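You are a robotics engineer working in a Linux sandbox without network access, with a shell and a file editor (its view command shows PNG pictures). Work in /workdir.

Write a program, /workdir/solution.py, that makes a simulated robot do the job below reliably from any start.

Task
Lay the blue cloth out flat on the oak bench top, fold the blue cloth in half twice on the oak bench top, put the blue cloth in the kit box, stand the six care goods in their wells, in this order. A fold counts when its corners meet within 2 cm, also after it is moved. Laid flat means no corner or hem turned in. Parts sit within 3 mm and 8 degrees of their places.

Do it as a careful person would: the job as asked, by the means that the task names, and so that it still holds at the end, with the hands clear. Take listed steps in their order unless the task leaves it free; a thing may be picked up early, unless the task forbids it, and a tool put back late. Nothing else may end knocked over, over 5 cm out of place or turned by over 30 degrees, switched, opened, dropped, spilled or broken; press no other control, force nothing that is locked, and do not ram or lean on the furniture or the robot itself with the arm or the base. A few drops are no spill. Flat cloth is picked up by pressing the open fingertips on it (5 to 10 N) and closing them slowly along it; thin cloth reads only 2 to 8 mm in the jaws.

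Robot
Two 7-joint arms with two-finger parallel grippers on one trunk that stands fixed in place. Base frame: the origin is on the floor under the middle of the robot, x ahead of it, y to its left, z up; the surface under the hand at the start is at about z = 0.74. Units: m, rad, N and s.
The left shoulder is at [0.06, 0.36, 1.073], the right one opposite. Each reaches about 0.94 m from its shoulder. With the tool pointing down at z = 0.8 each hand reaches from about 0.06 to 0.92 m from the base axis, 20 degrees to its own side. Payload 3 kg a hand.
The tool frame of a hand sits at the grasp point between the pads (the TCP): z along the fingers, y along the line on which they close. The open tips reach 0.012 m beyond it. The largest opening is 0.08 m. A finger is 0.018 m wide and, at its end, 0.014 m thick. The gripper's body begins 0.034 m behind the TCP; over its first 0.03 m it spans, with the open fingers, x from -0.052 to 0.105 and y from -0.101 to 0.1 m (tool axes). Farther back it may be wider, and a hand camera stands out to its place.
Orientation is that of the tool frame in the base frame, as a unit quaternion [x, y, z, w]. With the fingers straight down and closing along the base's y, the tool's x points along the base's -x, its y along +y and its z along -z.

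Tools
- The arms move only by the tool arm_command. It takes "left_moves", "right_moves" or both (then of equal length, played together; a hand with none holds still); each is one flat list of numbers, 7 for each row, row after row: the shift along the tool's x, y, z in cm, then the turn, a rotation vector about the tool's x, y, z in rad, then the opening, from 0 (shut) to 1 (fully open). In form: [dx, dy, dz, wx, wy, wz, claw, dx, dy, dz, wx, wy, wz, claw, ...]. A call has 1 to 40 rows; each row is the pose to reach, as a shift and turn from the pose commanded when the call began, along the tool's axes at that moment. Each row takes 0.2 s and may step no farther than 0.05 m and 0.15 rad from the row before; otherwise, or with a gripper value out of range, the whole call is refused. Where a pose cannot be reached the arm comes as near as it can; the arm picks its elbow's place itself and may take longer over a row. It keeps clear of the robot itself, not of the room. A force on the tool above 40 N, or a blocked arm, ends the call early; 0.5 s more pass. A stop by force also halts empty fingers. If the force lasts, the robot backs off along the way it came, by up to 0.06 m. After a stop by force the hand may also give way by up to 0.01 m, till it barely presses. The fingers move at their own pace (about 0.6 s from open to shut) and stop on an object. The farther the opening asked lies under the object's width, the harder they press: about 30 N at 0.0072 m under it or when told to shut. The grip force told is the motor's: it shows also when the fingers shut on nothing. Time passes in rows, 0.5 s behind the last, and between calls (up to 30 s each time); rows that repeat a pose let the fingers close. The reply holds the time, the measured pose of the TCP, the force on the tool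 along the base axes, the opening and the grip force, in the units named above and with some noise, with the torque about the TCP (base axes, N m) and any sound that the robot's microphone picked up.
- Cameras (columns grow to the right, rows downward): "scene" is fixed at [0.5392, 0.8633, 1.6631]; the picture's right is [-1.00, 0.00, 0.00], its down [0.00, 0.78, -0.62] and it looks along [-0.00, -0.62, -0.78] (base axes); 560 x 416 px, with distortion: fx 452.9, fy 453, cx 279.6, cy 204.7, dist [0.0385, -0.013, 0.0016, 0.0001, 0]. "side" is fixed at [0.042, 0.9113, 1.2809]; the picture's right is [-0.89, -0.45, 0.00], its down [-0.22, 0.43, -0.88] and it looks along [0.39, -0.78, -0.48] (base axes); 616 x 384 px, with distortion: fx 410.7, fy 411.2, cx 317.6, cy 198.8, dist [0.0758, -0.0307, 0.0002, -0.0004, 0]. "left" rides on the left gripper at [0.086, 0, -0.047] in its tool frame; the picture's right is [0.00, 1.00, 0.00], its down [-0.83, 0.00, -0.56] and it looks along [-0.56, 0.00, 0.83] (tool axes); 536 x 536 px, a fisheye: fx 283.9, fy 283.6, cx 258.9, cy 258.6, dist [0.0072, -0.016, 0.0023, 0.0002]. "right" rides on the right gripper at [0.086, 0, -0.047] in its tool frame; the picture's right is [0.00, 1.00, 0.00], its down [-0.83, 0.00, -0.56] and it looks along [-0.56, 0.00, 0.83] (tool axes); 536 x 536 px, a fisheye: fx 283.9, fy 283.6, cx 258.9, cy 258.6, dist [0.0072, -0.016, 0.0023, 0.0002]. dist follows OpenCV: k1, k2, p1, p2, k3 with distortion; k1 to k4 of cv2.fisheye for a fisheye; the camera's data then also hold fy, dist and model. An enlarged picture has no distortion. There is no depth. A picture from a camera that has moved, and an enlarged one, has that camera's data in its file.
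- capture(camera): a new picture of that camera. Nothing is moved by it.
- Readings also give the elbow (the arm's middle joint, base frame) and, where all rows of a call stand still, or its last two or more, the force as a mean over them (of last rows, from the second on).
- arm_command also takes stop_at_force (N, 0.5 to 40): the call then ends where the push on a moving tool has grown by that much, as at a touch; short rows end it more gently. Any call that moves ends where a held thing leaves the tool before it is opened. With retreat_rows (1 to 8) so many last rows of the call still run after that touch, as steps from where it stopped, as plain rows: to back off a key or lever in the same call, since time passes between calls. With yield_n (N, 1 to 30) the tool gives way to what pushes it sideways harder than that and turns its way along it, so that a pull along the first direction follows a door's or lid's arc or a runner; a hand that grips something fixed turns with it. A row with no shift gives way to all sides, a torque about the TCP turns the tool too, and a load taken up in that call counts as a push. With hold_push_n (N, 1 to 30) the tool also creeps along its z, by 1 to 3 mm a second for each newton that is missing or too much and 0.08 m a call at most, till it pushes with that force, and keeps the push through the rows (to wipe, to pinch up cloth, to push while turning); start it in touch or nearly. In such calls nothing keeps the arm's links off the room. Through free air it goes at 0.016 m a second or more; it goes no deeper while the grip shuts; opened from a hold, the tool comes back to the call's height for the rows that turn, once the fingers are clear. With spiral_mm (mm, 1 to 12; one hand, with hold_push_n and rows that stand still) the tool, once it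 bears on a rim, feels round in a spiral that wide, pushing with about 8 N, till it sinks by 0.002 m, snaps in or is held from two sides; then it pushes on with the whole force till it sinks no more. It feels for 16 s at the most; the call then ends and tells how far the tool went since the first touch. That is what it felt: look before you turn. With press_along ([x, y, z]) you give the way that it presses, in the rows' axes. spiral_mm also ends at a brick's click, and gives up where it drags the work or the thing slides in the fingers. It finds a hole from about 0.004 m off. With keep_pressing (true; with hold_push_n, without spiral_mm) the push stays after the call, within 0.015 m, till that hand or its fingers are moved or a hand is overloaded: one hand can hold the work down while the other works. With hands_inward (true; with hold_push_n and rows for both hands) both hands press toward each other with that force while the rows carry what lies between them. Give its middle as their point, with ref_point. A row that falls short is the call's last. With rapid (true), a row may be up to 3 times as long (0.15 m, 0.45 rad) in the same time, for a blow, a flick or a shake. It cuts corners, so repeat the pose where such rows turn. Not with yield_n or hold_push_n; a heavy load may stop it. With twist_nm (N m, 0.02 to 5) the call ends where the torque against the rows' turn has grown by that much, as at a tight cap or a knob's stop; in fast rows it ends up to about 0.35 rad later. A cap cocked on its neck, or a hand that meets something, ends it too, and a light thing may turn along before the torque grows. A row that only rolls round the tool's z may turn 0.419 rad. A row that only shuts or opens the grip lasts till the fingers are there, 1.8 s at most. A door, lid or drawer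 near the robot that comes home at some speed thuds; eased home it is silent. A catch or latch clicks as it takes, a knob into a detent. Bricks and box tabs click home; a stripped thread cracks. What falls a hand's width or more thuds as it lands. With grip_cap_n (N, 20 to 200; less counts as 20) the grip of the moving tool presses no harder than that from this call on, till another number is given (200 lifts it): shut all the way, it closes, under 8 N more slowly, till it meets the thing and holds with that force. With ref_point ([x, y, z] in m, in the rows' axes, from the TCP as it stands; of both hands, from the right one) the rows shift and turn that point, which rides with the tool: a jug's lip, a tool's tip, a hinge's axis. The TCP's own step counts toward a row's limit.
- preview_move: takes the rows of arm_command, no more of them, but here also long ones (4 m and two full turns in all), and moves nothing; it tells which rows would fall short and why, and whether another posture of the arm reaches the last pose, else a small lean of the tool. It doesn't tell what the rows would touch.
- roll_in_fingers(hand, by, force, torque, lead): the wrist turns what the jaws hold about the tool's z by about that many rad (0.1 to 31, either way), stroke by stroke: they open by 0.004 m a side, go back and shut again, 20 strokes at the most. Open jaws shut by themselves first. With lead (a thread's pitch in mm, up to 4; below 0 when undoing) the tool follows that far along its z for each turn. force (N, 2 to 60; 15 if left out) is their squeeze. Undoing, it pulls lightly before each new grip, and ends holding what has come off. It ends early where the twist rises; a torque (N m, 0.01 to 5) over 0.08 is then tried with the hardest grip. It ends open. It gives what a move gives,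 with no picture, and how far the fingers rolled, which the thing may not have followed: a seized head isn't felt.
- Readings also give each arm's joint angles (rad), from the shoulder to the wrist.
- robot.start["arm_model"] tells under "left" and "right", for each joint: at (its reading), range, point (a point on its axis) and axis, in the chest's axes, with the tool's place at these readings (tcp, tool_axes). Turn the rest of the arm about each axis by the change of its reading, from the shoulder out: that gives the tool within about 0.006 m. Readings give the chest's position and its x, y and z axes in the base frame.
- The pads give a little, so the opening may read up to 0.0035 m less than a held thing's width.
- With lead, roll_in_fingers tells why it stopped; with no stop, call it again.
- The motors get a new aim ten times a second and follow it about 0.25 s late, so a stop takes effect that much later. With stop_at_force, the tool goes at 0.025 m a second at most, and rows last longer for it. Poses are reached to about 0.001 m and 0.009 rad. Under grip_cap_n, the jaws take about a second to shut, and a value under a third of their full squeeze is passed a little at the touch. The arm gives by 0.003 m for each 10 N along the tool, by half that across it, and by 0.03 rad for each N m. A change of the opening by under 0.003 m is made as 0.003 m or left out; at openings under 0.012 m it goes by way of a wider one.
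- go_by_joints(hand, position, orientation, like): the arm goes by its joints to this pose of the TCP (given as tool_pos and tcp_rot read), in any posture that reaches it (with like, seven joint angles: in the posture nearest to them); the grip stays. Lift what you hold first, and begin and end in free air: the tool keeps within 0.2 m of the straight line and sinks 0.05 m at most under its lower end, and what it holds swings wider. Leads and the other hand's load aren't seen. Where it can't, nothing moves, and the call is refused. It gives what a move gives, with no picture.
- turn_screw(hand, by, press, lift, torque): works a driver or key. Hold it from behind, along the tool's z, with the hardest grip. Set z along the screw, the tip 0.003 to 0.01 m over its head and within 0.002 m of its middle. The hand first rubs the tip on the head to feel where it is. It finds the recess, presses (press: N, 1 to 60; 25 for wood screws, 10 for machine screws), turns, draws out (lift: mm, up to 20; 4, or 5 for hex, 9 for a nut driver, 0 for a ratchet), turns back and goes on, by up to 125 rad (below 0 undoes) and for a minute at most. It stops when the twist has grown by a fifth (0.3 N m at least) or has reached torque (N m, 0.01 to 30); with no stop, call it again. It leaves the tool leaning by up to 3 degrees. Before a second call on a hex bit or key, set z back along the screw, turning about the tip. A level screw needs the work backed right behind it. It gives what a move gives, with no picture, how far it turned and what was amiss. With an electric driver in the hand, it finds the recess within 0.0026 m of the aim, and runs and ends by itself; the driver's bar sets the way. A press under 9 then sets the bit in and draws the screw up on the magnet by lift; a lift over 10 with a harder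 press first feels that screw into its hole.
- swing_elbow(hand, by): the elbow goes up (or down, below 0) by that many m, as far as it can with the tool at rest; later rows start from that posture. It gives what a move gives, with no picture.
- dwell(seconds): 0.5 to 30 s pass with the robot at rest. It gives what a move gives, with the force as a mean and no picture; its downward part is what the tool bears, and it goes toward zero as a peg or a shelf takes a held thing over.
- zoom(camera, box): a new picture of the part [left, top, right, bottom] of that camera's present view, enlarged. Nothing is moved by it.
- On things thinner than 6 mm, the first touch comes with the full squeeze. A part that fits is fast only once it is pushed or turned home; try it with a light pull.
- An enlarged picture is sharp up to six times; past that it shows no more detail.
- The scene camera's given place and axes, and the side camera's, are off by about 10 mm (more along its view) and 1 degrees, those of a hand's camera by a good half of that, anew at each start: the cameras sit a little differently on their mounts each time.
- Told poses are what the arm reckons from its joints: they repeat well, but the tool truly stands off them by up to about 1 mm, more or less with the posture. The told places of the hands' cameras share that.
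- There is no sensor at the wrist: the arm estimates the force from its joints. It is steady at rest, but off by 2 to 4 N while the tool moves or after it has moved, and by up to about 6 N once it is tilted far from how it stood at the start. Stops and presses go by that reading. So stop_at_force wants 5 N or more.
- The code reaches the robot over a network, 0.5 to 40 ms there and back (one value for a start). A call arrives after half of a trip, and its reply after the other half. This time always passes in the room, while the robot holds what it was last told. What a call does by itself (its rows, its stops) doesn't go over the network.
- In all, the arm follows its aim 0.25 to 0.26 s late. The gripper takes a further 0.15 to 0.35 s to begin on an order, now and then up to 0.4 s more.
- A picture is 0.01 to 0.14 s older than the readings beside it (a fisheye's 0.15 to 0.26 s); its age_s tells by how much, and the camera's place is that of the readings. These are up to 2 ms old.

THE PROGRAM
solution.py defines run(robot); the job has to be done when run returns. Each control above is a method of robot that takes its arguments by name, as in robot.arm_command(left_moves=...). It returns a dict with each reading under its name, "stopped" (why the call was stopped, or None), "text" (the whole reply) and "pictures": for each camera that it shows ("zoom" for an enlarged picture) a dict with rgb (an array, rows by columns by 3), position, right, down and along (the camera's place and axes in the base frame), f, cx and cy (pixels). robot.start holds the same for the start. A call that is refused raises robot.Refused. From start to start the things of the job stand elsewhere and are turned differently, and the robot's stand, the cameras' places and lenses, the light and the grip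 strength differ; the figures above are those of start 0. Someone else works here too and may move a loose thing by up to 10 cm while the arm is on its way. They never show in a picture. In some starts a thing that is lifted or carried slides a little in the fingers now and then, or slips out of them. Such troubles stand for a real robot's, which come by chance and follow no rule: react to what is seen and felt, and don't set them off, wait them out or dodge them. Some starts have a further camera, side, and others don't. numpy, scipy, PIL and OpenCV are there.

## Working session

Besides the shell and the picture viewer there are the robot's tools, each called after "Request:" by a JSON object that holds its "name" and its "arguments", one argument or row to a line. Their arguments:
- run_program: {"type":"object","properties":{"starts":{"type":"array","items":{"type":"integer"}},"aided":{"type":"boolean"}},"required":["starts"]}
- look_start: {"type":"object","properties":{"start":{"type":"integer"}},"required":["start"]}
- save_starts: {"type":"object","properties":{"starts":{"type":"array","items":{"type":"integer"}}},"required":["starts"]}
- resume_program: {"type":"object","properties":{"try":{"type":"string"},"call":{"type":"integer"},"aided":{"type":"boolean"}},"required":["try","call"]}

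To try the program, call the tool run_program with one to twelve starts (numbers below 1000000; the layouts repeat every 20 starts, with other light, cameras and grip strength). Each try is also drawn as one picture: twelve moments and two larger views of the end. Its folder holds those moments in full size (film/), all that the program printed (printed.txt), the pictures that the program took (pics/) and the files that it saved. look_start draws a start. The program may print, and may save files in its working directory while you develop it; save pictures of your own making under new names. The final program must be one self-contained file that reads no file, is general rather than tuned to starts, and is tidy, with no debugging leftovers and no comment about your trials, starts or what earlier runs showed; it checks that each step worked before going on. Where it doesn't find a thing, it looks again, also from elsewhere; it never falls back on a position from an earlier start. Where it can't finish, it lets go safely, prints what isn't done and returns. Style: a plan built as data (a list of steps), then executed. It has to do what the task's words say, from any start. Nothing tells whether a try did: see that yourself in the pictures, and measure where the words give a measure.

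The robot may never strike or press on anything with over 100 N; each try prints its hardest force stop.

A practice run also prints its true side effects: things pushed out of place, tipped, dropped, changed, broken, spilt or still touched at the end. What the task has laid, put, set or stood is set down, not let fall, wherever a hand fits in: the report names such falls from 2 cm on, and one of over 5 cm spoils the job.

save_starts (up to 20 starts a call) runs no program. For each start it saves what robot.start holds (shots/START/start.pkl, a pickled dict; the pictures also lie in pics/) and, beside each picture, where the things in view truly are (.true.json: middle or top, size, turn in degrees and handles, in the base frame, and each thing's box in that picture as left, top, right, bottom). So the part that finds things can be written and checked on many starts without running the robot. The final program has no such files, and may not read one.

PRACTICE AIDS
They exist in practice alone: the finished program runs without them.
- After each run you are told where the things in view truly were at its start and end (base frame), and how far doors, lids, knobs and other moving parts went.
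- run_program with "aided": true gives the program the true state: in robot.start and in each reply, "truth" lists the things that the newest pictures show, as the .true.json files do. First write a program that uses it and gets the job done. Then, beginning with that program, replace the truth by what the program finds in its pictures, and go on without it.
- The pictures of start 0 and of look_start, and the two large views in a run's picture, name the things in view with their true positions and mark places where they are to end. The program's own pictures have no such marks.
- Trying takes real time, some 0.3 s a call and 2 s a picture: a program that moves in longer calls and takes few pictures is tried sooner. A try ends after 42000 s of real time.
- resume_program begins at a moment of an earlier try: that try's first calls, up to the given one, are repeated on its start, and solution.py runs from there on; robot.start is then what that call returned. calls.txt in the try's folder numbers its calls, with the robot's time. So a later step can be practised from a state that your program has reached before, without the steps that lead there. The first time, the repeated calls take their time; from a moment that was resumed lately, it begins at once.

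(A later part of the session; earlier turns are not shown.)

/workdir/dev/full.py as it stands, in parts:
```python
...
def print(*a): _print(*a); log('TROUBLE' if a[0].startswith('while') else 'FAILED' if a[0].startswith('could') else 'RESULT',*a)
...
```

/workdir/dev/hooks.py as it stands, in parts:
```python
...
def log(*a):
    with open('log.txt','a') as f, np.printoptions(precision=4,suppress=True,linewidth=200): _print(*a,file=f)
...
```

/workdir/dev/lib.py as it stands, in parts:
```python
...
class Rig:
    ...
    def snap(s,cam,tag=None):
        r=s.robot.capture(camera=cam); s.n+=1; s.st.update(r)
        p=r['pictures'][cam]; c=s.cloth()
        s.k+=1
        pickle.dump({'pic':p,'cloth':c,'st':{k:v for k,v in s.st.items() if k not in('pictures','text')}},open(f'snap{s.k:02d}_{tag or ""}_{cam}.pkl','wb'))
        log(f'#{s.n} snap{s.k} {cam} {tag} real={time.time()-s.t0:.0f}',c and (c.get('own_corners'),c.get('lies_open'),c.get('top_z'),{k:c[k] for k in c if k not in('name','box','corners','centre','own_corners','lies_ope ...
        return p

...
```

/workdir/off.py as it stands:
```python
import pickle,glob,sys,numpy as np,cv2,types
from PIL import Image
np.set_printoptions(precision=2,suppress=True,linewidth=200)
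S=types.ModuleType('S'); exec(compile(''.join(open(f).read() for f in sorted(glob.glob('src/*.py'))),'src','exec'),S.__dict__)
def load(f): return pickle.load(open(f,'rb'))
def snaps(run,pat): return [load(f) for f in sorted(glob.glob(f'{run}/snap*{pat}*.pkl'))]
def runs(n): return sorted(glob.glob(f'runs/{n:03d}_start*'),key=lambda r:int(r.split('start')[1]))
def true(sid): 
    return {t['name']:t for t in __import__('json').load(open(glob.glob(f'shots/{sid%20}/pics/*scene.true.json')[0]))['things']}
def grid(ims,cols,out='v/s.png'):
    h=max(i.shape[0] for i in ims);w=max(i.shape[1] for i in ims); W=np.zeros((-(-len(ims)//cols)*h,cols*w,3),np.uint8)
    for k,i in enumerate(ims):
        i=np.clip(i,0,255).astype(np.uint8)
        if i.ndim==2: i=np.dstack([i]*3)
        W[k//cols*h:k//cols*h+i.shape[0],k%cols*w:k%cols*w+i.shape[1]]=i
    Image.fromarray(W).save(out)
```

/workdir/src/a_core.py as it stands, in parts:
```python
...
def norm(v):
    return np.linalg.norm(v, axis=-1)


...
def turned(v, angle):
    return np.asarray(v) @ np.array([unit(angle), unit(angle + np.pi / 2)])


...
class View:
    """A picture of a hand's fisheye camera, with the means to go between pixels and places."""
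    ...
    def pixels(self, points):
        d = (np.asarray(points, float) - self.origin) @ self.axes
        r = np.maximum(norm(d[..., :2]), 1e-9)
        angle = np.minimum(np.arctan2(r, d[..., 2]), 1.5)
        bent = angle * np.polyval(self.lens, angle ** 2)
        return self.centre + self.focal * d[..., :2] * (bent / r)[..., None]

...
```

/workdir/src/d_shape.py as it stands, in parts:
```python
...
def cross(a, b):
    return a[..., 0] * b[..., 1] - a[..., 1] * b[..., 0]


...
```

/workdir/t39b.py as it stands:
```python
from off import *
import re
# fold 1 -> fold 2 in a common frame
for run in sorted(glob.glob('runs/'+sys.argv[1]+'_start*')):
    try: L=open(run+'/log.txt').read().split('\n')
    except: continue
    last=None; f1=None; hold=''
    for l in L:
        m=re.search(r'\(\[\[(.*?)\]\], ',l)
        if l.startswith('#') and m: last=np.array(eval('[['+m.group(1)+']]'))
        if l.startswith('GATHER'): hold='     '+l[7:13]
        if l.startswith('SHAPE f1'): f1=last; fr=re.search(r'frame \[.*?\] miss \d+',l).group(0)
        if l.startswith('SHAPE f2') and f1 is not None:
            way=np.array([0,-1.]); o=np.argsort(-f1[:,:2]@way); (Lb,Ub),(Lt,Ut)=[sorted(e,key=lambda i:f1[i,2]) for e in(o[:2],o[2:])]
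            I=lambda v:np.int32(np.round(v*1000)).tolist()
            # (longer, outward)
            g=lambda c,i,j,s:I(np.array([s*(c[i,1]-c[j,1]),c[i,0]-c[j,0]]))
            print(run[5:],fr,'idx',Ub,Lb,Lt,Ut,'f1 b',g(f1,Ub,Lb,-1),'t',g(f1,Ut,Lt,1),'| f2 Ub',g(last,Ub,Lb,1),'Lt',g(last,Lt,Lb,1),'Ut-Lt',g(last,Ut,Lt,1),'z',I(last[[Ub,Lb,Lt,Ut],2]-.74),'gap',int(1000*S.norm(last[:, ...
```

```bash
cd /workdir; python3 t39b.py 060 | cut -c1-220; python3 t39b.py 061 | cut -c1-220; cat t27.py t38.py; nproc; python3 -c "import mujoco" 2>&1 | tail -1; which gcc cc g++ clang; python3 -c "import numba" 2>&1 | tail -1
```

```text
060_start60 frame [143 285] miss 6 idx 2 1 3 0 f1 b [13, 17] t [2, -3] | f2 Ub [-4, 21] Lt [-9, 28] Ut-Lt [-5, 7] z [1, 12, 1, 1] gap 37  frame [150 157] miss 14
060_start66 frame [144 295] miss 6 idx 2 1 0 3 f1 b [-1, 1] t [-2, 7] | f2 Ub [-14, 5] Lt [5, -3] Ut-Lt [-4, 1] z [1, 3, 3, 7] gap 20  frame [145 151] miss 6
060_start68 frame [146 294] miss 9 idx 2 1 3 0 f1 b [-3, 4] t [4, -3] | f2 Ub [-2, -1] Lt [-3, -7] Ut-Lt [4, 6] z [1, 7, 7, 7] gap 7  frame [145 147] miss 5
060_start77 frame [143 291] miss 6 idx 2 3 1 0 f1 b [-4, -5] t [13, 19] | f2 Ub [3, -4] Lt [-8, -21] Ut-Lt [9, 22] z [1, 1, 3, 11] gap 23  frame [147 149] miss 6
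061_start80 frame [144 289] miss 4 idx 0 3 2 1 f1 b [-1, 8] t [-1, 3] | f2 Ub [-10, 18] Lt [36, -46] Ut-Lt [-21, 33] z [7, 1, 7, 10] gap 78 0.0028 frame [170 176] miss 41
061_start81 frame [146 280] miss 8 idx 0 3 2 1 f1 b [-1, -1] t [-25, -5] | f2 Ub [-18, 10] Lt [0, 11] Ut-Lt [-23, -7] z [1, 1, 10, 24] gap 24 0.0024 frame [144 155] miss 12
061_start82 frame [144 288] miss 7 idx 1 0 2 3 f1 b [-12, -5] t [1, -1] | f2 Ub [-35, -27] Lt [-6, 5] Ut-Lt [5, -3] z [0, 1, 4, 5] gap 44 0.003  frame [149 151] miss 8
061_start83 frame [145 290] miss 8 idx 2 1 0 3 f1 b [-2, 1] t [1, 4] | f2 Ub [-11, 14] Lt [4, -2] Ut-Lt [1, 1] z [4, 5, 5, 7] gap 21 0.0029 frame [148 153] miss 12
061_start83 frame [145 289] miss 6 idx 2 1 3 0 f1 b [0, 5] t [1, -2] | f2 Ub [-7, 9] Lt [3, -7] Ut-Lt [-1, 4] z [3, 1, 4, 3] gap 18 0.0029 frame [147 151] miss 10
061_start84 frame [147 285] miss 10 idx 2 3 0 1 f1 b [12, -1] t [-28, -31] | f2 Ub [24, -10] Lt [23, -14] Ut-Lt [-27, -31] z [2, 5, 7, 4] gap 45 0.0027 frame [151 155] miss 12
061_start85 frame [146 288] miss 7 idx 1 0 2 3 f1 b [-4, -6] t [0, -4] | f2 Ub [-18, -13] Lt [1, 2] Ut-Lt [1, -2] z [1, 3, 7, 6] gap 24 0.0029 frame [148 148] miss 5
061_start86 frame [144 292] miss 9 idx 2 1 0 3 f1 b [-2, 0] t [-3, 2] | f2 Ub [-9, 5] Lt [1, 3] Ut-Lt [-4, 2] z [1, 2, 3, 4] gap 10 0.0031 frame [145 149] miss 5
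061_start87 frame [144 289] miss 9 idx 2 1 3 0 f1 b [16, -4] t [4, 1] | f2 Ub [29, -14] Lt [15, 3] Ut-Lt [29, -67] z [1, 10, 22, 4] gap 77 0.0039 frame [149 159] miss 33
061_start87 frame [150 288] miss 15 idx 2 1 0 3 f1 b [1, 5] t [-17, 15] | f2 Ub [-20, 21] Lt [8, -5] Ut-Lt [-14, 5] z [2, 6, 3, 15] gap 38 0.0036 frame [152 157] miss 22
061_start88 frame [143 287] miss 4 idx 3 0 2 1 f1 b [7, -3] t [3, 0] | f2 Ub [11, -1] Lt [25, -8] Ut-Lt [3, -2] z [1, 1, 3, 8] gap 29 0.0025 frame [147 151] miss 12
061_start88 frame [144 283] miss 9 idx 3 2 1 0 f1 b [-9, 10] t [13, -1] | f2 Ub [6, -4] Lt [-10, 3] Ut-Lt [16, 5] z [1, 1, 6, 5] gap 17 0.0066 frame [146 148] miss 8
061_start89 frame [147 290] miss 6 idx 2 1 3 0 f1 b [4, 0] t [11, -3] | f2 Ub [2, 12] Lt [8, 2] Ut-Lt [8, -7] z [1, 13, 13, 13] gap 22 0.0029 frame [150 151] miss 10
061_start89 frame [142 295] miss 9 idx 2 1 3 0 f1 b [1, 6] t [0, -7] | f2 Ub [-13, 25] Lt [2, 2] Ut-Lt [-2, -4] z [2, 9, 9, 9] gap 29 0.0029 frame [148 161] miss 19
061_start90 frame [144 292] miss 8 idx 2 1 3 0 f1 b [4, 3] t [5, -4] | f2 Ub [-18, 25] Lt [-1, 2] Ut-Lt [0, 3] z [7, 8, 11, 11] gap 30 0.0029 frame [150 154] miss 15
061_start92 frame [144 292] miss 5 idx 1 0 3 2 f1 b [2, 0] t [-1, 3] | f2 Ub [-15, -6] Lt [26, -28] Ut-Lt [-6, 14] z [0, 18, 6, 12] gap 46 0.0029 frame [155 158] miss 15
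from off import *
# t27.py cols px run/start:n,n : crops round the cloth
cols=int(sys.argv[1]); N=int(sys.argv[2]); ims=[]
for a in sys.argv[3:]:
    r,_,ns=a.partition(':'); run=f'runs/{r.replace("/","_start")}'
    for n in ns.split(','):
        f=glob.glob(run+f'/snap{int(n):03d}*.pkl')[0]; d=load(f); pic=d['pic']; p=np.ascontiguousarray(pic['rgb'])
        q=p.astype(int); m=S.largest_blob((q[...,2]>q[...,0]+35)&(q[...,1]>q[...,0]+18)); ys,xs=np.nonzero(m); cx,cy=(xs.min()+xs.max())/2,(ys.min()+ys.max())/2; h=max(np.ptp(xs),np.ptp(ys))*.65+8
        k=N/2/h; M=np.array([[k,0,N/2-k*cx],[0,k,N/2-k*cy]]); p=cv2.warpAffine(p,M,(N,N),flags=cv2.INTER_CUBIC)
        if d['cloth'] and d['mount'] is not None:
            for u in S.View(pic,d['mount']).pixels(np.array(d['cloth']['own_corners'])): cv2.circle(p,tuple(np.int32(M@np.r_[u,1]).tolist()),3,(255,0,0),-1)
        cv2.putText(p,f'{r}:{n}',(4,14),0,.5,(255,255,0),1); ims.append(p)
grid(ims,cols)
from off import *
# t38.py cols px run/start:n,n : whole pictures
cols=int(sys.argv[1]); N=int(sys.argv[2]); ims=[]
for a in sys.argv[3:]:
    r,_,ns=a.partition(':'); run=f'runs/{r.replace("/","_start")}'
    for n in ns.split(','):
        f=glob.glob(run+f'/snap{int(n):03d}*.pkl')[0]; d=load(f); p=np.ascontiguousarray(d['pic']['rgb']); k=N/max(p.shape[:2])
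        p=cv2.resize(p,None,fx=k,fy=k,interpolation=cv2.INTER_CUBIC); cv2.putText(p,f'{r}:{n}',(4,14),0,.5,(255,255,0),1); ims.append(p)
grid(ims,cols)
2
ModuleNotFoundError: No module named 'numba'which: no gcc in (/usr/local/sbin:/usr/local/bin:/usr/sbin:/usr/bin:/sbin:/bin)
which: no cc in (/usr/local/sbin:/usr/local/bin:/usr/sbin:/usr/bin:/sbin:/bin)
which: no g++ in (/usr/local/sbin:/usr/local/bin:/usr/sbin:/usr/bin:/sbin:/bin)
which: no clang in (/usr/local/sbin:/usr/local/bin:/usr/sbin:/usr/bin:/sbin:/bin)
```

```bash
cd /workdir; for r in runs/04[0-9]_* runs/05[0-9]_*; do echo "== $r $(grep -h VARIANT $r/log.txt | cut -c9-)"; grep -h '^RES\|^hold' $r/log.txt | cut -c1-150 | tr '\n' ';' | cut -c1-420; echo; done
```

```text
== runs/040_start36 iron=12
hold 0.0025;RES hang [[1, -2], [20, -15], [6, -9]] gap 45 top 0.92;RES laid [[-1, -2], [22, -8], [11, 0]] gap 23 top 0.784;RES f2 [[-1, -3], [22, -8], [11, 0]] gap 23 top 0.78;

== runs/041_start54 roll=0.7
hold 0.0031;RES hang [[-11, 10], [-2, 3], [-3, -6]] gap 51 top 0.912;RES laid [[-12, 9], [0, 4], [2, -1]] gap 17 top 0.789;RES f2 [[-12, 10], [1, 5], [3, 0]] gap 18 top 0.76;

== runs/042_start54 off=0.03
hold 0.0031;RES hang [[-8, 5], [0, -1], [-4, -5]] gap 38 top 0.924;RES laid [[-12, 11], [-1, 2], [-2, 1]] gap 16 top 0.775;RES f2 [[-13, 11], [-2, 2], [-2, 1]] gap 17 top 0.76;

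== runs/043_start54 deep=0.026
hold 0.0022;hold 0.0022;RES mid [[-4, -70], [-3, -71], [-147, -23], [-286, -64]] [1, 5, 79, 1];RES laid [[-1, -70], [0, -71], [-25, -22], [-171, -99]] [1, 4, 34, 1];RES f2 [[-2, -1], [-2, -35], [-171, 30]] gap 181 top 0.778;

== runs/044_start54 deep=0.066,gap=0.058
hold 0.0039;hold 0.0039;RES mid [[-7, -71], [-8, -73], [-182, -55], [-175, -51]] [1, 5, 55, 44];RES laid [[-6, -71], [-7, -73], [-87, -55], [-83, -52]] [1, 5, 12, 6];RES f2 [[1, -3], [-68, -10], [-67, -16]] gap 69 top 0.778;

== runs/045_start54 deep=0.05,gap=0.058,lean=0.05
hold 0.0024;hold 0.0024;RES mid [[-2, -68], [-4, -71], [-199, -47], [-202, -40]] [1, 5, 67, 43];RES laid [[-1, -69], [-2, -72], [-66, -58], [-79, -46]] [1, 5, 27, 23];RES f2 [[1, -2], [8, -1], [-6, -4]] gap 14 top 0.778;

== runs/046_start54 deep=0.042,gap=0.05,lean=0.03,off=0.04
hold 0.0031;hold 0.0029;RES mid [[-8, -33], [-7, -34], [-160, -22], [-154, -34]] [1, 5, 99, 76];RES laid [[-1, -31], [0, -33], [-20, -19], [-31, -36]] [1, 5, 58, 32];RES f2 [[-2, -2], [29, -10], [1, 0]] gap 32 top 0.77;

== runs/047_start54 deep=0.042,gap=0.05,lean=0.03,narrow=0.018,up=0.008
hold 0.0105;hold 0.0104;RES mid [[-7, -70], [-6, -71], [-195, -50], [-289, -54]] [1, 5, 67, 10];RES laid [[0, -72], [3, -71], [-65, -62], [-177, -90]] [1, 5, 24, 1];RES f2 [[-4, 1], [1, -4], [-183, 20]] gap 185 top 0.778;

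== runs/048_start54 reps=2
hold 0.0031;RES f2 [[-12, 11], [-2, 2], [0, -1]] gap 16 top 0.759;hold {'left': 0.0044};RES after [[-3, 3], [-3, 0], [-13, 5]] gap 13 top 0.759;hold {'left': 0.0032};RES after [[-5, 1], [1, 6], [6, -2]] gap 11 top 0.756;

== runs/049_start0 

== runs/050_start1 

== runs/051_start60 

== runs/051_start61 

== runs/051_start62 

== runs/051_start63 

== runs/051_start64 

== runs/051_start65 

== runs/051_start66 

== runs/051_start68 

== runs/051_start69 

== runs/051_start70 

== runs/051_start72 

== runs/051_start77 

== runs/052_start65 quick=1

== runs/053_start60 turns=1
hold {'left': 0.0026};hold {'left': 0.0042, 'right': 0.0021};hold {'left': 0.0029, 'right': 0.0032};hold {'left': 0.0023, 'right': 0.0018};hold {'left': 0.002, 'right': 0.002};hold {'left': 0.002, 'right': 0.0023};hold {'left': 0.0022, 'right': 0.0032};hold {'left': 0.0, 'right': 0.0026};hold {'left': 0.0021, 'right': 0.0021};hold {'left': 0.0, 'right': 0.0022};hold {'left': 0.0021, 'right': 0.0023};hold {'left': 0.0

== runs/053_start61 turns=1
hold {'left': 0.002, 'right': 0.0031};hold {'left': 0.002, 'right': 0.0023};hold {'left': 0.0031, 'right': 0.0016};hold {'left': 0.0023, 'right': 0.0023};hold {'left': 0.0023, 'right': 0.0023};hold {'left': 0.0023, 'right': 0.0027};hold {'left': 0.0012, 'right': 0.0023};hold {'left': 0.0023, 'right': 0.0023};hold {'left': 0.002, 'right': 0.002};hold {'left': 0.002, 'right': 0.002};hold {'left': 0.002, 'right': 0.002}

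== runs/053_start62 turns=1
hold {'left': 0.0018, 'right': 0.0024};hold {'left': 0.0021, 'right': 0.0021};hold {'left': 0.0021, 'right': 0.0021};hold {'left': 0.0021, 'right': 0.0098};hold {'left': 0.0021, 'right': 0.0021};hold {'left': 0.0021, 'right': 0.0084};hold {'left': 0.0021, 'right': 0.0024};hold {'left': 0.0024, 'right': 0.0021};hold {'left': 0.0038, 'right': 0.0028};hold {'left': 0.0018};hold {'left': 0.0018, 'right': 0.0032};hold {'l

== runs/053_start63 turns=3
hold {'left': 0.0029, 'right': 0.0043};hold {'left': 0.0019, 'right': 0.0024};hold {'left': 0.0036, 'right': 0.0022};hold {'left': 0.0029, 'right': 0.0024};hold {'left': 0.0029, 'right': 0.0};hold {'left': 0.0029};hold {'left': 0.0031, 'right': 0.0043};hold {'left': 0.0046, 'right': 0.0029};hold {'left': 0.0029, 'right': 0.0024};hold {'left': 0.0029, 'right': 0.0019};hold {'left': 0.0019, 'right': 0.0043};hold {'left

== runs/053_start64 turns=3
hold {'left': 0.002, 'right': 0.0027};hold {'left': 0.0026, 'right': 0.0019};hold {'left': 0.0073, 'right': 0.0024};hold {'left': 0.0018, 'right': 0.0025};hold {'left': 0.0024, 'right': 0.0054};hold {'left': 0.0027};hold {'left': 0.0055, 'right': 0.0033};hold {'left': 0.0024, 'right': 0.0026};hold {'left': 0.0018, 'right': 0.002};hold {'left': 0.0079, 'right': 0.0037};hold {'left': 0.0022, 'right': 0.0083};hold {'lef

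== runs/053_start65 topple=3
hold {'left': 0.0025};

== runs/053_start66 turns=1
hold {'left': 0.002, 'right': 0.0046};hold {'left': 0.002, 'right': 0.0023};hold {'left': 0.0112, 'right': 0.0023};hold {'left': 0.002, 'right': 0.002};hold {'left': 0.002, 'right': 0.002};hold {'left': 0.0026};hold {'left': 0.0026};hold {'left': 0.002};hold {'left': 0.002};hold {'left': 0.0112, 'right': 0.002};hold {'left': 0.0083, 'right': 0.0017};hold {'left': 0.0023, 'right': 0.0023};hold {'left': 0.002, 'right':

== runs/053_start68 turns=1
hold {'left': 0.0022};hold {'left': 0.0021, 'right': 0.0027};hold {'left': 0.0022, 'right': 0.0022};hold {'left': 0.0021, 'right': 0.0022};hold {'left': 0.0021, 'right': 0.0022};hold {'left': 0.0022, 'right': 0.0022};hold {'left': 0.0024, 'right': 0.0023};hold {'left': 0.0101, 'right': 0.0022};hold {'left': 0.0022, 'right': 0.0018};hold {'left': 0.0022, 'right': 0.0022};hold {'left': 0.0079, 'right': 0.0104};hold {'l

== runs/053_start69 turns=3
hold {'left': 0.0022, 'right': 0.0022};hold {'left': 0.002, 'right': 0.0024};hold {'left': 0.0024, 'right': 0.0};hold {'left': 0.002, 'right': 0.0026};hold {'left': 0.002, 'right': 0.002};hold {'left': 0.002, 'right': 0.002};hold {'left': 0.0026};hold {'left': 0.0026};hold {'left': 0.0019};hold {'left': 0.0019};hold {'left': 0.0022, 'right': 0.002};hold {'left': 0.0112, 'right': 0.002};hold {'left': 0.002, 'right': 0

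== runs/053_start70 turns=3
hold {'left': 0.0025, 'right': 0.0028};hold {'left': 0.002, 'right': 0.0025};hold {'left': 0.0025, 'right': 0.0028};hold {'left': 0.0022, 'right': 0.0031};hold {'left': 0.0022, 'right': 0.0025};hold {'left': 0.0022, 'right': 0.0};hold {'left': 0.0022, 'right': 0.0025};hold {'left': 0.002, 'right': 0.002};hold {'left': 0.002, 'right': 0.002};hold {'left': 0.0025};hold {'left': 0.0025};hold {'left': 0.002};hold {'left'

== runs/053_start72 turns=3
hold {'left': 0.0021};hold {'left': 0.002, 'right': 0.0018};hold {'left': 0.0021, 'right': 0.002};hold {'left': 0.002, 'right': 0.002};hold {'left': 0.002, 'right': 0.002};hold {'left': 0.002, 'right': 0.002};hold {'left': 0.0024};hold {'left': 0.0024};hold {'left': 0.0018};hold {'left': 0.0018};hold {'left': 0.0024, 'right': 0.002};hold {'left': 0.0088, 'right': 0.0013};hold {'left': 0.002, 'right': 0.002};hold {'le

== runs/053_start77 topple=2
hold {'left': 0.003};

== runs/054_start62 a=1
RES begin open 0.95 [278 275 245 237 386 343] [[417, -60, 7], [695, -64, 5], [692, 211, 10], [449, 175, 1]];

== runs/055_start62 a=1
RES begin open 0.95 [278 275 245 237 386 343] [[417, -60, 7], [695, -64, 5], [692, 211, 10], [449, 175, 1]];

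== runs/056_start62 a=1
RES begin open 0.95 [278 275 245 237 386 343] [[417, -60, 7], [695, -64, 5], [692, 211, 10], [449, 175, 1]];

== runs/057_start62 a=1
RES begin open 0.95 [278 275 245 237 386 343] [[417, -60, 7], [695, -64, 5], [692, 211, 10], [449, 175, 1]];

== runs/058_start62 a=1
RES begin open 0.95 [278 275 245 237 386 343] [[417, -60, 7], [695, -64, 5], [692, 211, 10], [449, 175, 1]];RES hang open 0.11 [230 275 185 229 338 310] [[704, -24, 84], [728, -38, 314], [728, 237, 298], [728, 202, 117]];RES shake0 open 0.12 [230 276 185 227 338 310] [[745, -22, 83], [763, -39, 312], [787, 236, 298], [774, 201, 117]];RES shake1 open 0.13 [222 280 190 197 336 284] [[738, 50, 117], [766, -36, 320], [79

== runs/059_start62 a=1
RES begin open 0.95 [278 275 245 237 386 343] [[417, -60, 7], [695, -64, 5], [692, 211, 10], [449, 175, 1]];RES over open 0.83 [231 277 183 241 338 320] [[694, -35, 1], [464, -60, 14], [468, 217, 3], [649, 201, 25]];RES edge 0.02244328899007579;RES slid open 0.72 [232 271 199 177 318 293] [[693, -23, 1], [465, -65, 13], [472, 206, 11], [664, 151, 18]];RES edge 0.013190032031224002;RES slid open 0.82 [227 274 197 251 
grep: runs/049_start0/log.txt: No such file or directory
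grep: runs/049_start0/log.txt: No such file or directory
grep: runs/050_start1/log.txt: No such file or directory
grep: runs/050_start1/log.txt: No such file or directory
```

```bash
cd /workdir; cat > t50.py <<'E'
from off import *
import re
for run in sorted(sum((glob.glob('runs/'+r+'_start*') for r in sys.argv[1:]),[])):
    try: L=open(run+'/log.txt').read().split('\n')
    except: continue
    last=None; flat=None; snap=None
    for l in L:
        m=re.search(r'snap(\d+).*\(\[\[(.*?)\]\], ',l)
        if l.startswith('#') and m: last=np.array(eval('[['+m.group(2)+']]')); snap=m.group(1)
        if re.match(r'SHAPE \d',l): flat=(last,snap,re.search(r'tips \[.*?\]',l))
        if l.startswith('SHAPE f1 '):
            c=flat[0]; 
            # per corner deficits, by a rigid fit that ignores the worst corner
            best=None
            for sg in (1,-1):
              q=np.array([[-1,-1],[1,-1],[1,1],[-1,1]])*[1,sg]*.1425
              for k in range(4):
                i=[j for j in range(4) if j!=k]; A=q[i]-q[i].mean(0); B=c[i,:2]-c[i,:2].mean(0); t=np.arctan2(S.cross(A,B).sum(),(A*B).sum()); r=S.turned(q-q[i].mean(0),t)+c[i,:2].mean(0)-c[:,:2]
                e=S.norm(r[i]).sum()
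                if best is None or e<best[0]: best=(e,r)
            D=np.linalg.norm(last[:,None,:2]-last[:,:2],axis=2); g=np.sort(D,axis=1)[:,1]
            print(run[5:],'snap',flat[1],snap,flat[2].group(0),'off',np.int32(S.norm(best[1])*1000),'z',np.int32(np.round((c[:,2]-.74)*1000)),'| f1 gaps',np.int32(g*1000),'z',np.int32(np.round((last[:,2]-.74)*1000)),re.search(r'frame \[.*?\] miss \d+',l).group(0))
E
python3 t50.py 053 060 061; grep -h 'SHAPE f2\|SHAPE box' runs/053_*/log.txt | cut -c1-200
```

```text
SHAPE f2 area 0.255 frame [145 147] miss 6 | open 0.27 top 0.766 [2 9 3 7 7 9] [[-1, 3], [-3, 4], [2, -4], [2, -2]]
SHAPE f2 area 0.257 frame [148 151] miss 10 | open 0.26 top 0.765 [ 7 17 28  5 24 12] [[-3, 6], [2, 1], [7, -16], [-7, 9]]
SHAPE f2 area 0.257 frame [146 155] miss 14 | open 0.27 top 0.763 [16 12 19 12 28  6] [[-5, 13], [0, -3], [10, -11], [-4, 1]]
SHAPE f2 area 0.26 frame [149 151] miss 10 | open 0.27 top 0.761 [15 20 11 27 16 29] [[11, -1], [3, -14], [-3, 5], [-12, 11]]
SHAPE f2 area 0.261 frame [149 149] miss 6 | open 0.25 top 0.761 [17 18  8  7 13 18] [[-4, 5], [1, -12], [6, 3], [-2, 5]]
SHAPE f2 area 0.26 frame [149 155] miss 10 | open 0.26 top 0.767 [20 13 30  3 30 20] [[-3, 12], [-3, -8], [6, -17], [-2, 12]]
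SHAPE f2 area 0.271 frame [148 157] miss 10 | open 0.27 top 0.766 [16 14 17 12 27  9] [[1, 13], [-5, -2], [2, -14], [0, 3]]
SHAPE f2 area 0.274 frame [159 160] miss 19 | open 0.27 top 0.772 [20 14 43 11 35 29] [[-8, 9], [7, -5], [17, -16], [-17, 11]]Traceback (most recent call last):
  File "/workdir/t50.py", line 22, in <module>
    print(run[5:],'snap',flat[1],snap,flat[2].group(0),'off',np.int32(S.norm(best[1])*1000),'z',np.int32(np.round((c[:,2]-.74)*1000)),'| f1 gaps',np.int32(g*1000),'z',np.int32(np.round((last[:,2]-.74)*1000)),re.search(r'frame \[.*?\] miss \d+',l).group(0))
                                      ^^^^^^^^^^^^^
AttributeError: 'NoneType' object has no attribute 'group'
```

```bash
cd /workdir; sed -i 's/flat\[2\].group(0)/flat[2] and flat[2].group(0)/' t50.py; python3 t50.py 053 060 061
```

```text
053_start61 snap 42 43 None off [0 1 5 0] z [6 8 5 2] | f1 gaps [3 5 5 3] z [ 1  1 10  7] frame [144 291] miss 5
053_start66 snap 23 24 None off [6 2 3 2] z [4 4 1 1] | f1 gaps [2 2 6 6] z [1 6 1 1] frame [144 288] miss 7
053_start66 snap 32 33 None off [1 5 1 1] z [2 4 4 2] | f1 gaps [7 6 6 7] z [1 1 5 2] frame [142 288] miss 7
053_start66 snap 47 48 None off [ 3 11  3  4] z [ 1  3  1 11] | f1 gaps [ 9 10 10  9] z [2 3 6 1] frame [143 293] miss 9
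053_start69 snap 24 25 None off [1 2 1 5] z [1 9 2 1] | f1 gaps [5 5 7 7] z [ 4 14  7  6] frame [145 291] miss 5
053_start69 snap 49 50 None off [10  5  5  1] z [ 1 15  7  1] | f1 gaps [8 8 3 3] z [1 1 1 1] frame [146 291] miss 8
053_start70 snap 29 30 None off [7 4 2 1] z [11 15  8  1] | f1 gaps [4 3 3 4] z [ 1  1 11  4] frame [145 290] miss 6
053_start72 snap 34 35 None off [1 0 0 0] z [5 4 7 1] | f1 gaps [3 3 3 3] z [ 1  1 10  2] frame [145 295] miss 6
053_start72 snap 42 43 None off [1 1 3 1] z [1 1 2 9] | f1 gaps [5 5 5 5] z [4 3 4 1] frame [146 295] miss 5
060_start60 snap 33 34 None off [ 4 11  4  0] z [ 2 13  1  1] | f1 gaps [ 3 21 21  3] z [1 0 1 1] frame [143 285] miss 6
060_start61 snap 35 36 None off [4 1 0 0] z [1 7 1 6] | f1 gaps [6 3 3 6] z [1 1 3 9] frame [146 292] miss 6
060_start61 snap 44 45 None off [2 3 1 0] z [ 2 12  1  7] | f1 gaps [ 4 21 21  4] z [ 3  0  6 11] frame [145 294] miss 5
060_start62 snap 24 25 None off [3 2 0 2] z [1 2 1 1] | f1 gaps [8 8 5 5] z [2 1 2 2] frame [144 290] miss 5
060_start66 snap 25 26 None off [ 1 13  1  2] z [2 6 1 2] | f1 gaps [6 7 7 6] z [1 1 1 4] frame [145 291] miss 7
060_start66 snap 35 36 None off [1 0 6 0] z [1 3 5 1] | f1 gaps [7 1 1 7] z [1 1 8 3] frame [144 295] miss 6
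060_start68 snap 38 39 None off [1 1 3 6] z [1 7 9 1] | f1 gaps [5 5 5 5] z [1 1 9 1] frame [146 294] miss 9
060_start69 snap 24 25 None off [8 3 4 0] z [ 1 11  2  1] | f1 gaps [ 4 10 10  4] z [1 1 4 1] frame [144 294] miss 7
060_start77 snap 23 24 None off [ 3  3 12  1] z [ 4 18  1  1] | f1 gaps [23 23  6  6] z [7 0 1 1] frame [143 291] miss 6
061_start80 snap 32 33 tips [1, 2, 3, 1] off [0 0 0 6] z [4 2 2 5] | f1 gaps [8 3 3 8] z [4 4 2 4] frame [144 289] miss 4
061_start81 snap 51 52 tips [0, 6, 3, -2] off [ 1 13  2  1] z [ 5 19  2  1] | f1 gaps [ 3 13 13  3] z [ 7 21  5  6] frame [144 289] miss 8
061_start82 snap 32 33 tips [0, 6, 6, 2] off [ 1 13  0  1] z [ 1 22  1  1] | f1 gaps [12 12  1  1] z [ 4 25  1  1] frame [144 288] miss 7
061_start83 snap 25 26 tips [0, 0, -1, 2] off [0 0 4 1] z [ 2 11 11  1] | f1 gaps [4 2 2 4] z [ 2  1 18  2] frame [144 291] miss 7
061_start83 snap 41 42 tips [2, 2, -1, 2] off [0 0 0 3] z [3 1 1 1] | f1 gaps [3 5 5 3] z [2 4 3 3] frame [144 293] miss 7
061_start84 snap 26 27 tips [1, -2, 5, 4] off [ 1 13  1  1] z [ 1 16  9  1] | f1 gaps [48 48  8  8] z [1 1 4 1] frame [145 292] miss 6
061_start85 snap 36 37 tips [1, 2, 5, 4] off [ 2 11  2  3] z [ 3 18  1  2] | f1 gaps [7 7 5 5] z [ 3 20  1  1] frame [146 289] miss 9
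061_start86 snap 21 22 tips [2, 1, -1, 5] off [1 1 1 8] z [4 3 1 1] | f1 gaps [3 2 2 3] z [1 1 1 2] frame [144 292] miss 9
061_start87 snap 26 27 tips [6, 5, 3, 2] off [ 1 10  1  1] z [1 1 1 2] | f1 gaps [6 9 9 6] z [1 1 2 1] frame [144 289] miss 11
061_start87 snap 40 41 tips [3, -2, -3, 3] off [2 6 1 2] z [ 4 12  4  9] | f1 gaps [21  9  9 21] z [ 1  1 10 10] frame [144 293] miss 9
061_start88 snap 28 29 tips [0, 2, -3, 2] off [5 0 2 2] z [4 6 1 1] | f1 gaps [10  3  3 10] z [6 7 1 9] frame [144 291] miss 6
061_start88 snap 43 44 tips [4, 0, 3, 1] off [0 1 3 1] z [1 1 1 5] | f1 gaps [ 8  8 15 15] z [5 5 2 4] frame [145 293] miss 9
061_start89 snap 25 26 tips [1, 2, 3, -1] off [2 6 2 1] z [ 1 11  5  1] | f1 gaps [9 6 6 9] z [5 1 7 2] frame [144 292] miss 7
061_start89 snap 41 42 tips [3, 3, 3, 3] off [2 3 1 2] z [1 7 3 1] | f1 gaps [7 6 6 7] z [4 1 9 2] frame [142 295] miss 9
061_start90 snap 26 27 tips [5, 2, 2, -2] off [ 2 15  3  3] z [ 5 17  1  1] | f1 gaps [6 5 5 6] z [4 1 8 1] frame [144 292] miss 8
061_start92 snap 42 43 tips [0, 0, 1, 5] off [6 0 1 1] z [12  7  1  1] | f1 gaps [1 1 3 3] z [ 1 12  8  7] frame [144 292] miss 5
```

```bash
cd /workdir; cat off.py; cat > t51.py <<'E'
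from off import *
# t51.py cols px half corner run/start:n,n : crops round one true corner
cols=int(sys.argv[1]); N=int(sys.argv[2]); h=float(sys.argv[3]); K=int(sys.argv[4]); ims=[]
for a in sys.argv[5:]:
    r,_,ns=a.partition(':'); run=f'runs/{r.replace("/","_start")}'
    for n in ns.split(','):
        f=glob.glob(run+f'/snap{int(n):03d}*.pkl')[0]; d=load(f); pic=d['pic']; p=np.ascontiguousarray(pic['rgb'])
        C=np.array(d['cloth']['own_corners']); U=S.View(pic,d['mount']).pixels(C); cx,cy=U[K]
        k=N/2/h; M=np.array([[k,0,N/2-k*cx],[0,k,N/2-k*cy]]); p=cv2.warpAffine(p,M,(N,N),flags=cv2.INTER_CUBIC)
        for u in U: cv2.circle(p,tuple(np.int32(M@np.r_[u,1]).tolist()),2,(255,0,0),-1)
        cv2.putText(p,f'{r}:{n} z{(C[K,2]-.74)*1000:.0f}',(4,14),0,.5,(255,255,0),1); ims.append(p)
grid(ims,cols)
E
python3 t51.py 4 300 45 1 061/82:30,31,32,33 061/84:24,25,26,27 061/85:34,35,36,37 061/81:49,50,51,52
```

```text
import pickle,glob,sys,numpy as np,cv2,types
from PIL import Image
np.set_printoptions(precision=2,suppress=True,linewidth=200)
S=types.ModuleType('S'); exec(compile(''.join(open(f).read() for f in sorted(glob.glob('src/*.py'))),'src','exec'),S.__dict__)
def load(f): return pickle.load(open(f,'rb'))
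def snaps(run,pat): return [load(f) for f in sorted(glob.glob(f'{run}/snap*{pat}*.pkl'))]
def runs(n): return sorted(glob.glob(f'runs/{n:03d}_start*'),key=lambda r:int(r.split('start')[1]))
def true(sid): 
    return {t['name']:t for t in __import__('json').load(open(glob.glob(f'shots/{sid%20}/pics/*scene.true.json')[0]))['things']}
def grid(ims,cols,out='v/s.png'):
    h=max(i.shape[0] for i in ims);w=max(i.shape[1] for i in ims); W=np.zeros((-(-len(ims)//cols)*h,cols*w,3),np.uint8)
    for k,i in enumerate(ims):
        i=np.clip(i,0,255).astype(np.uint8)
        if i.ndim==2: i=np.dstack([i]*3)
        W[k//cols*h:k//cols*h+i.shape[0],k%cols*w:k%cols*w+i.shape[1]]=i
    Image.fromarray(W).save(out)
```

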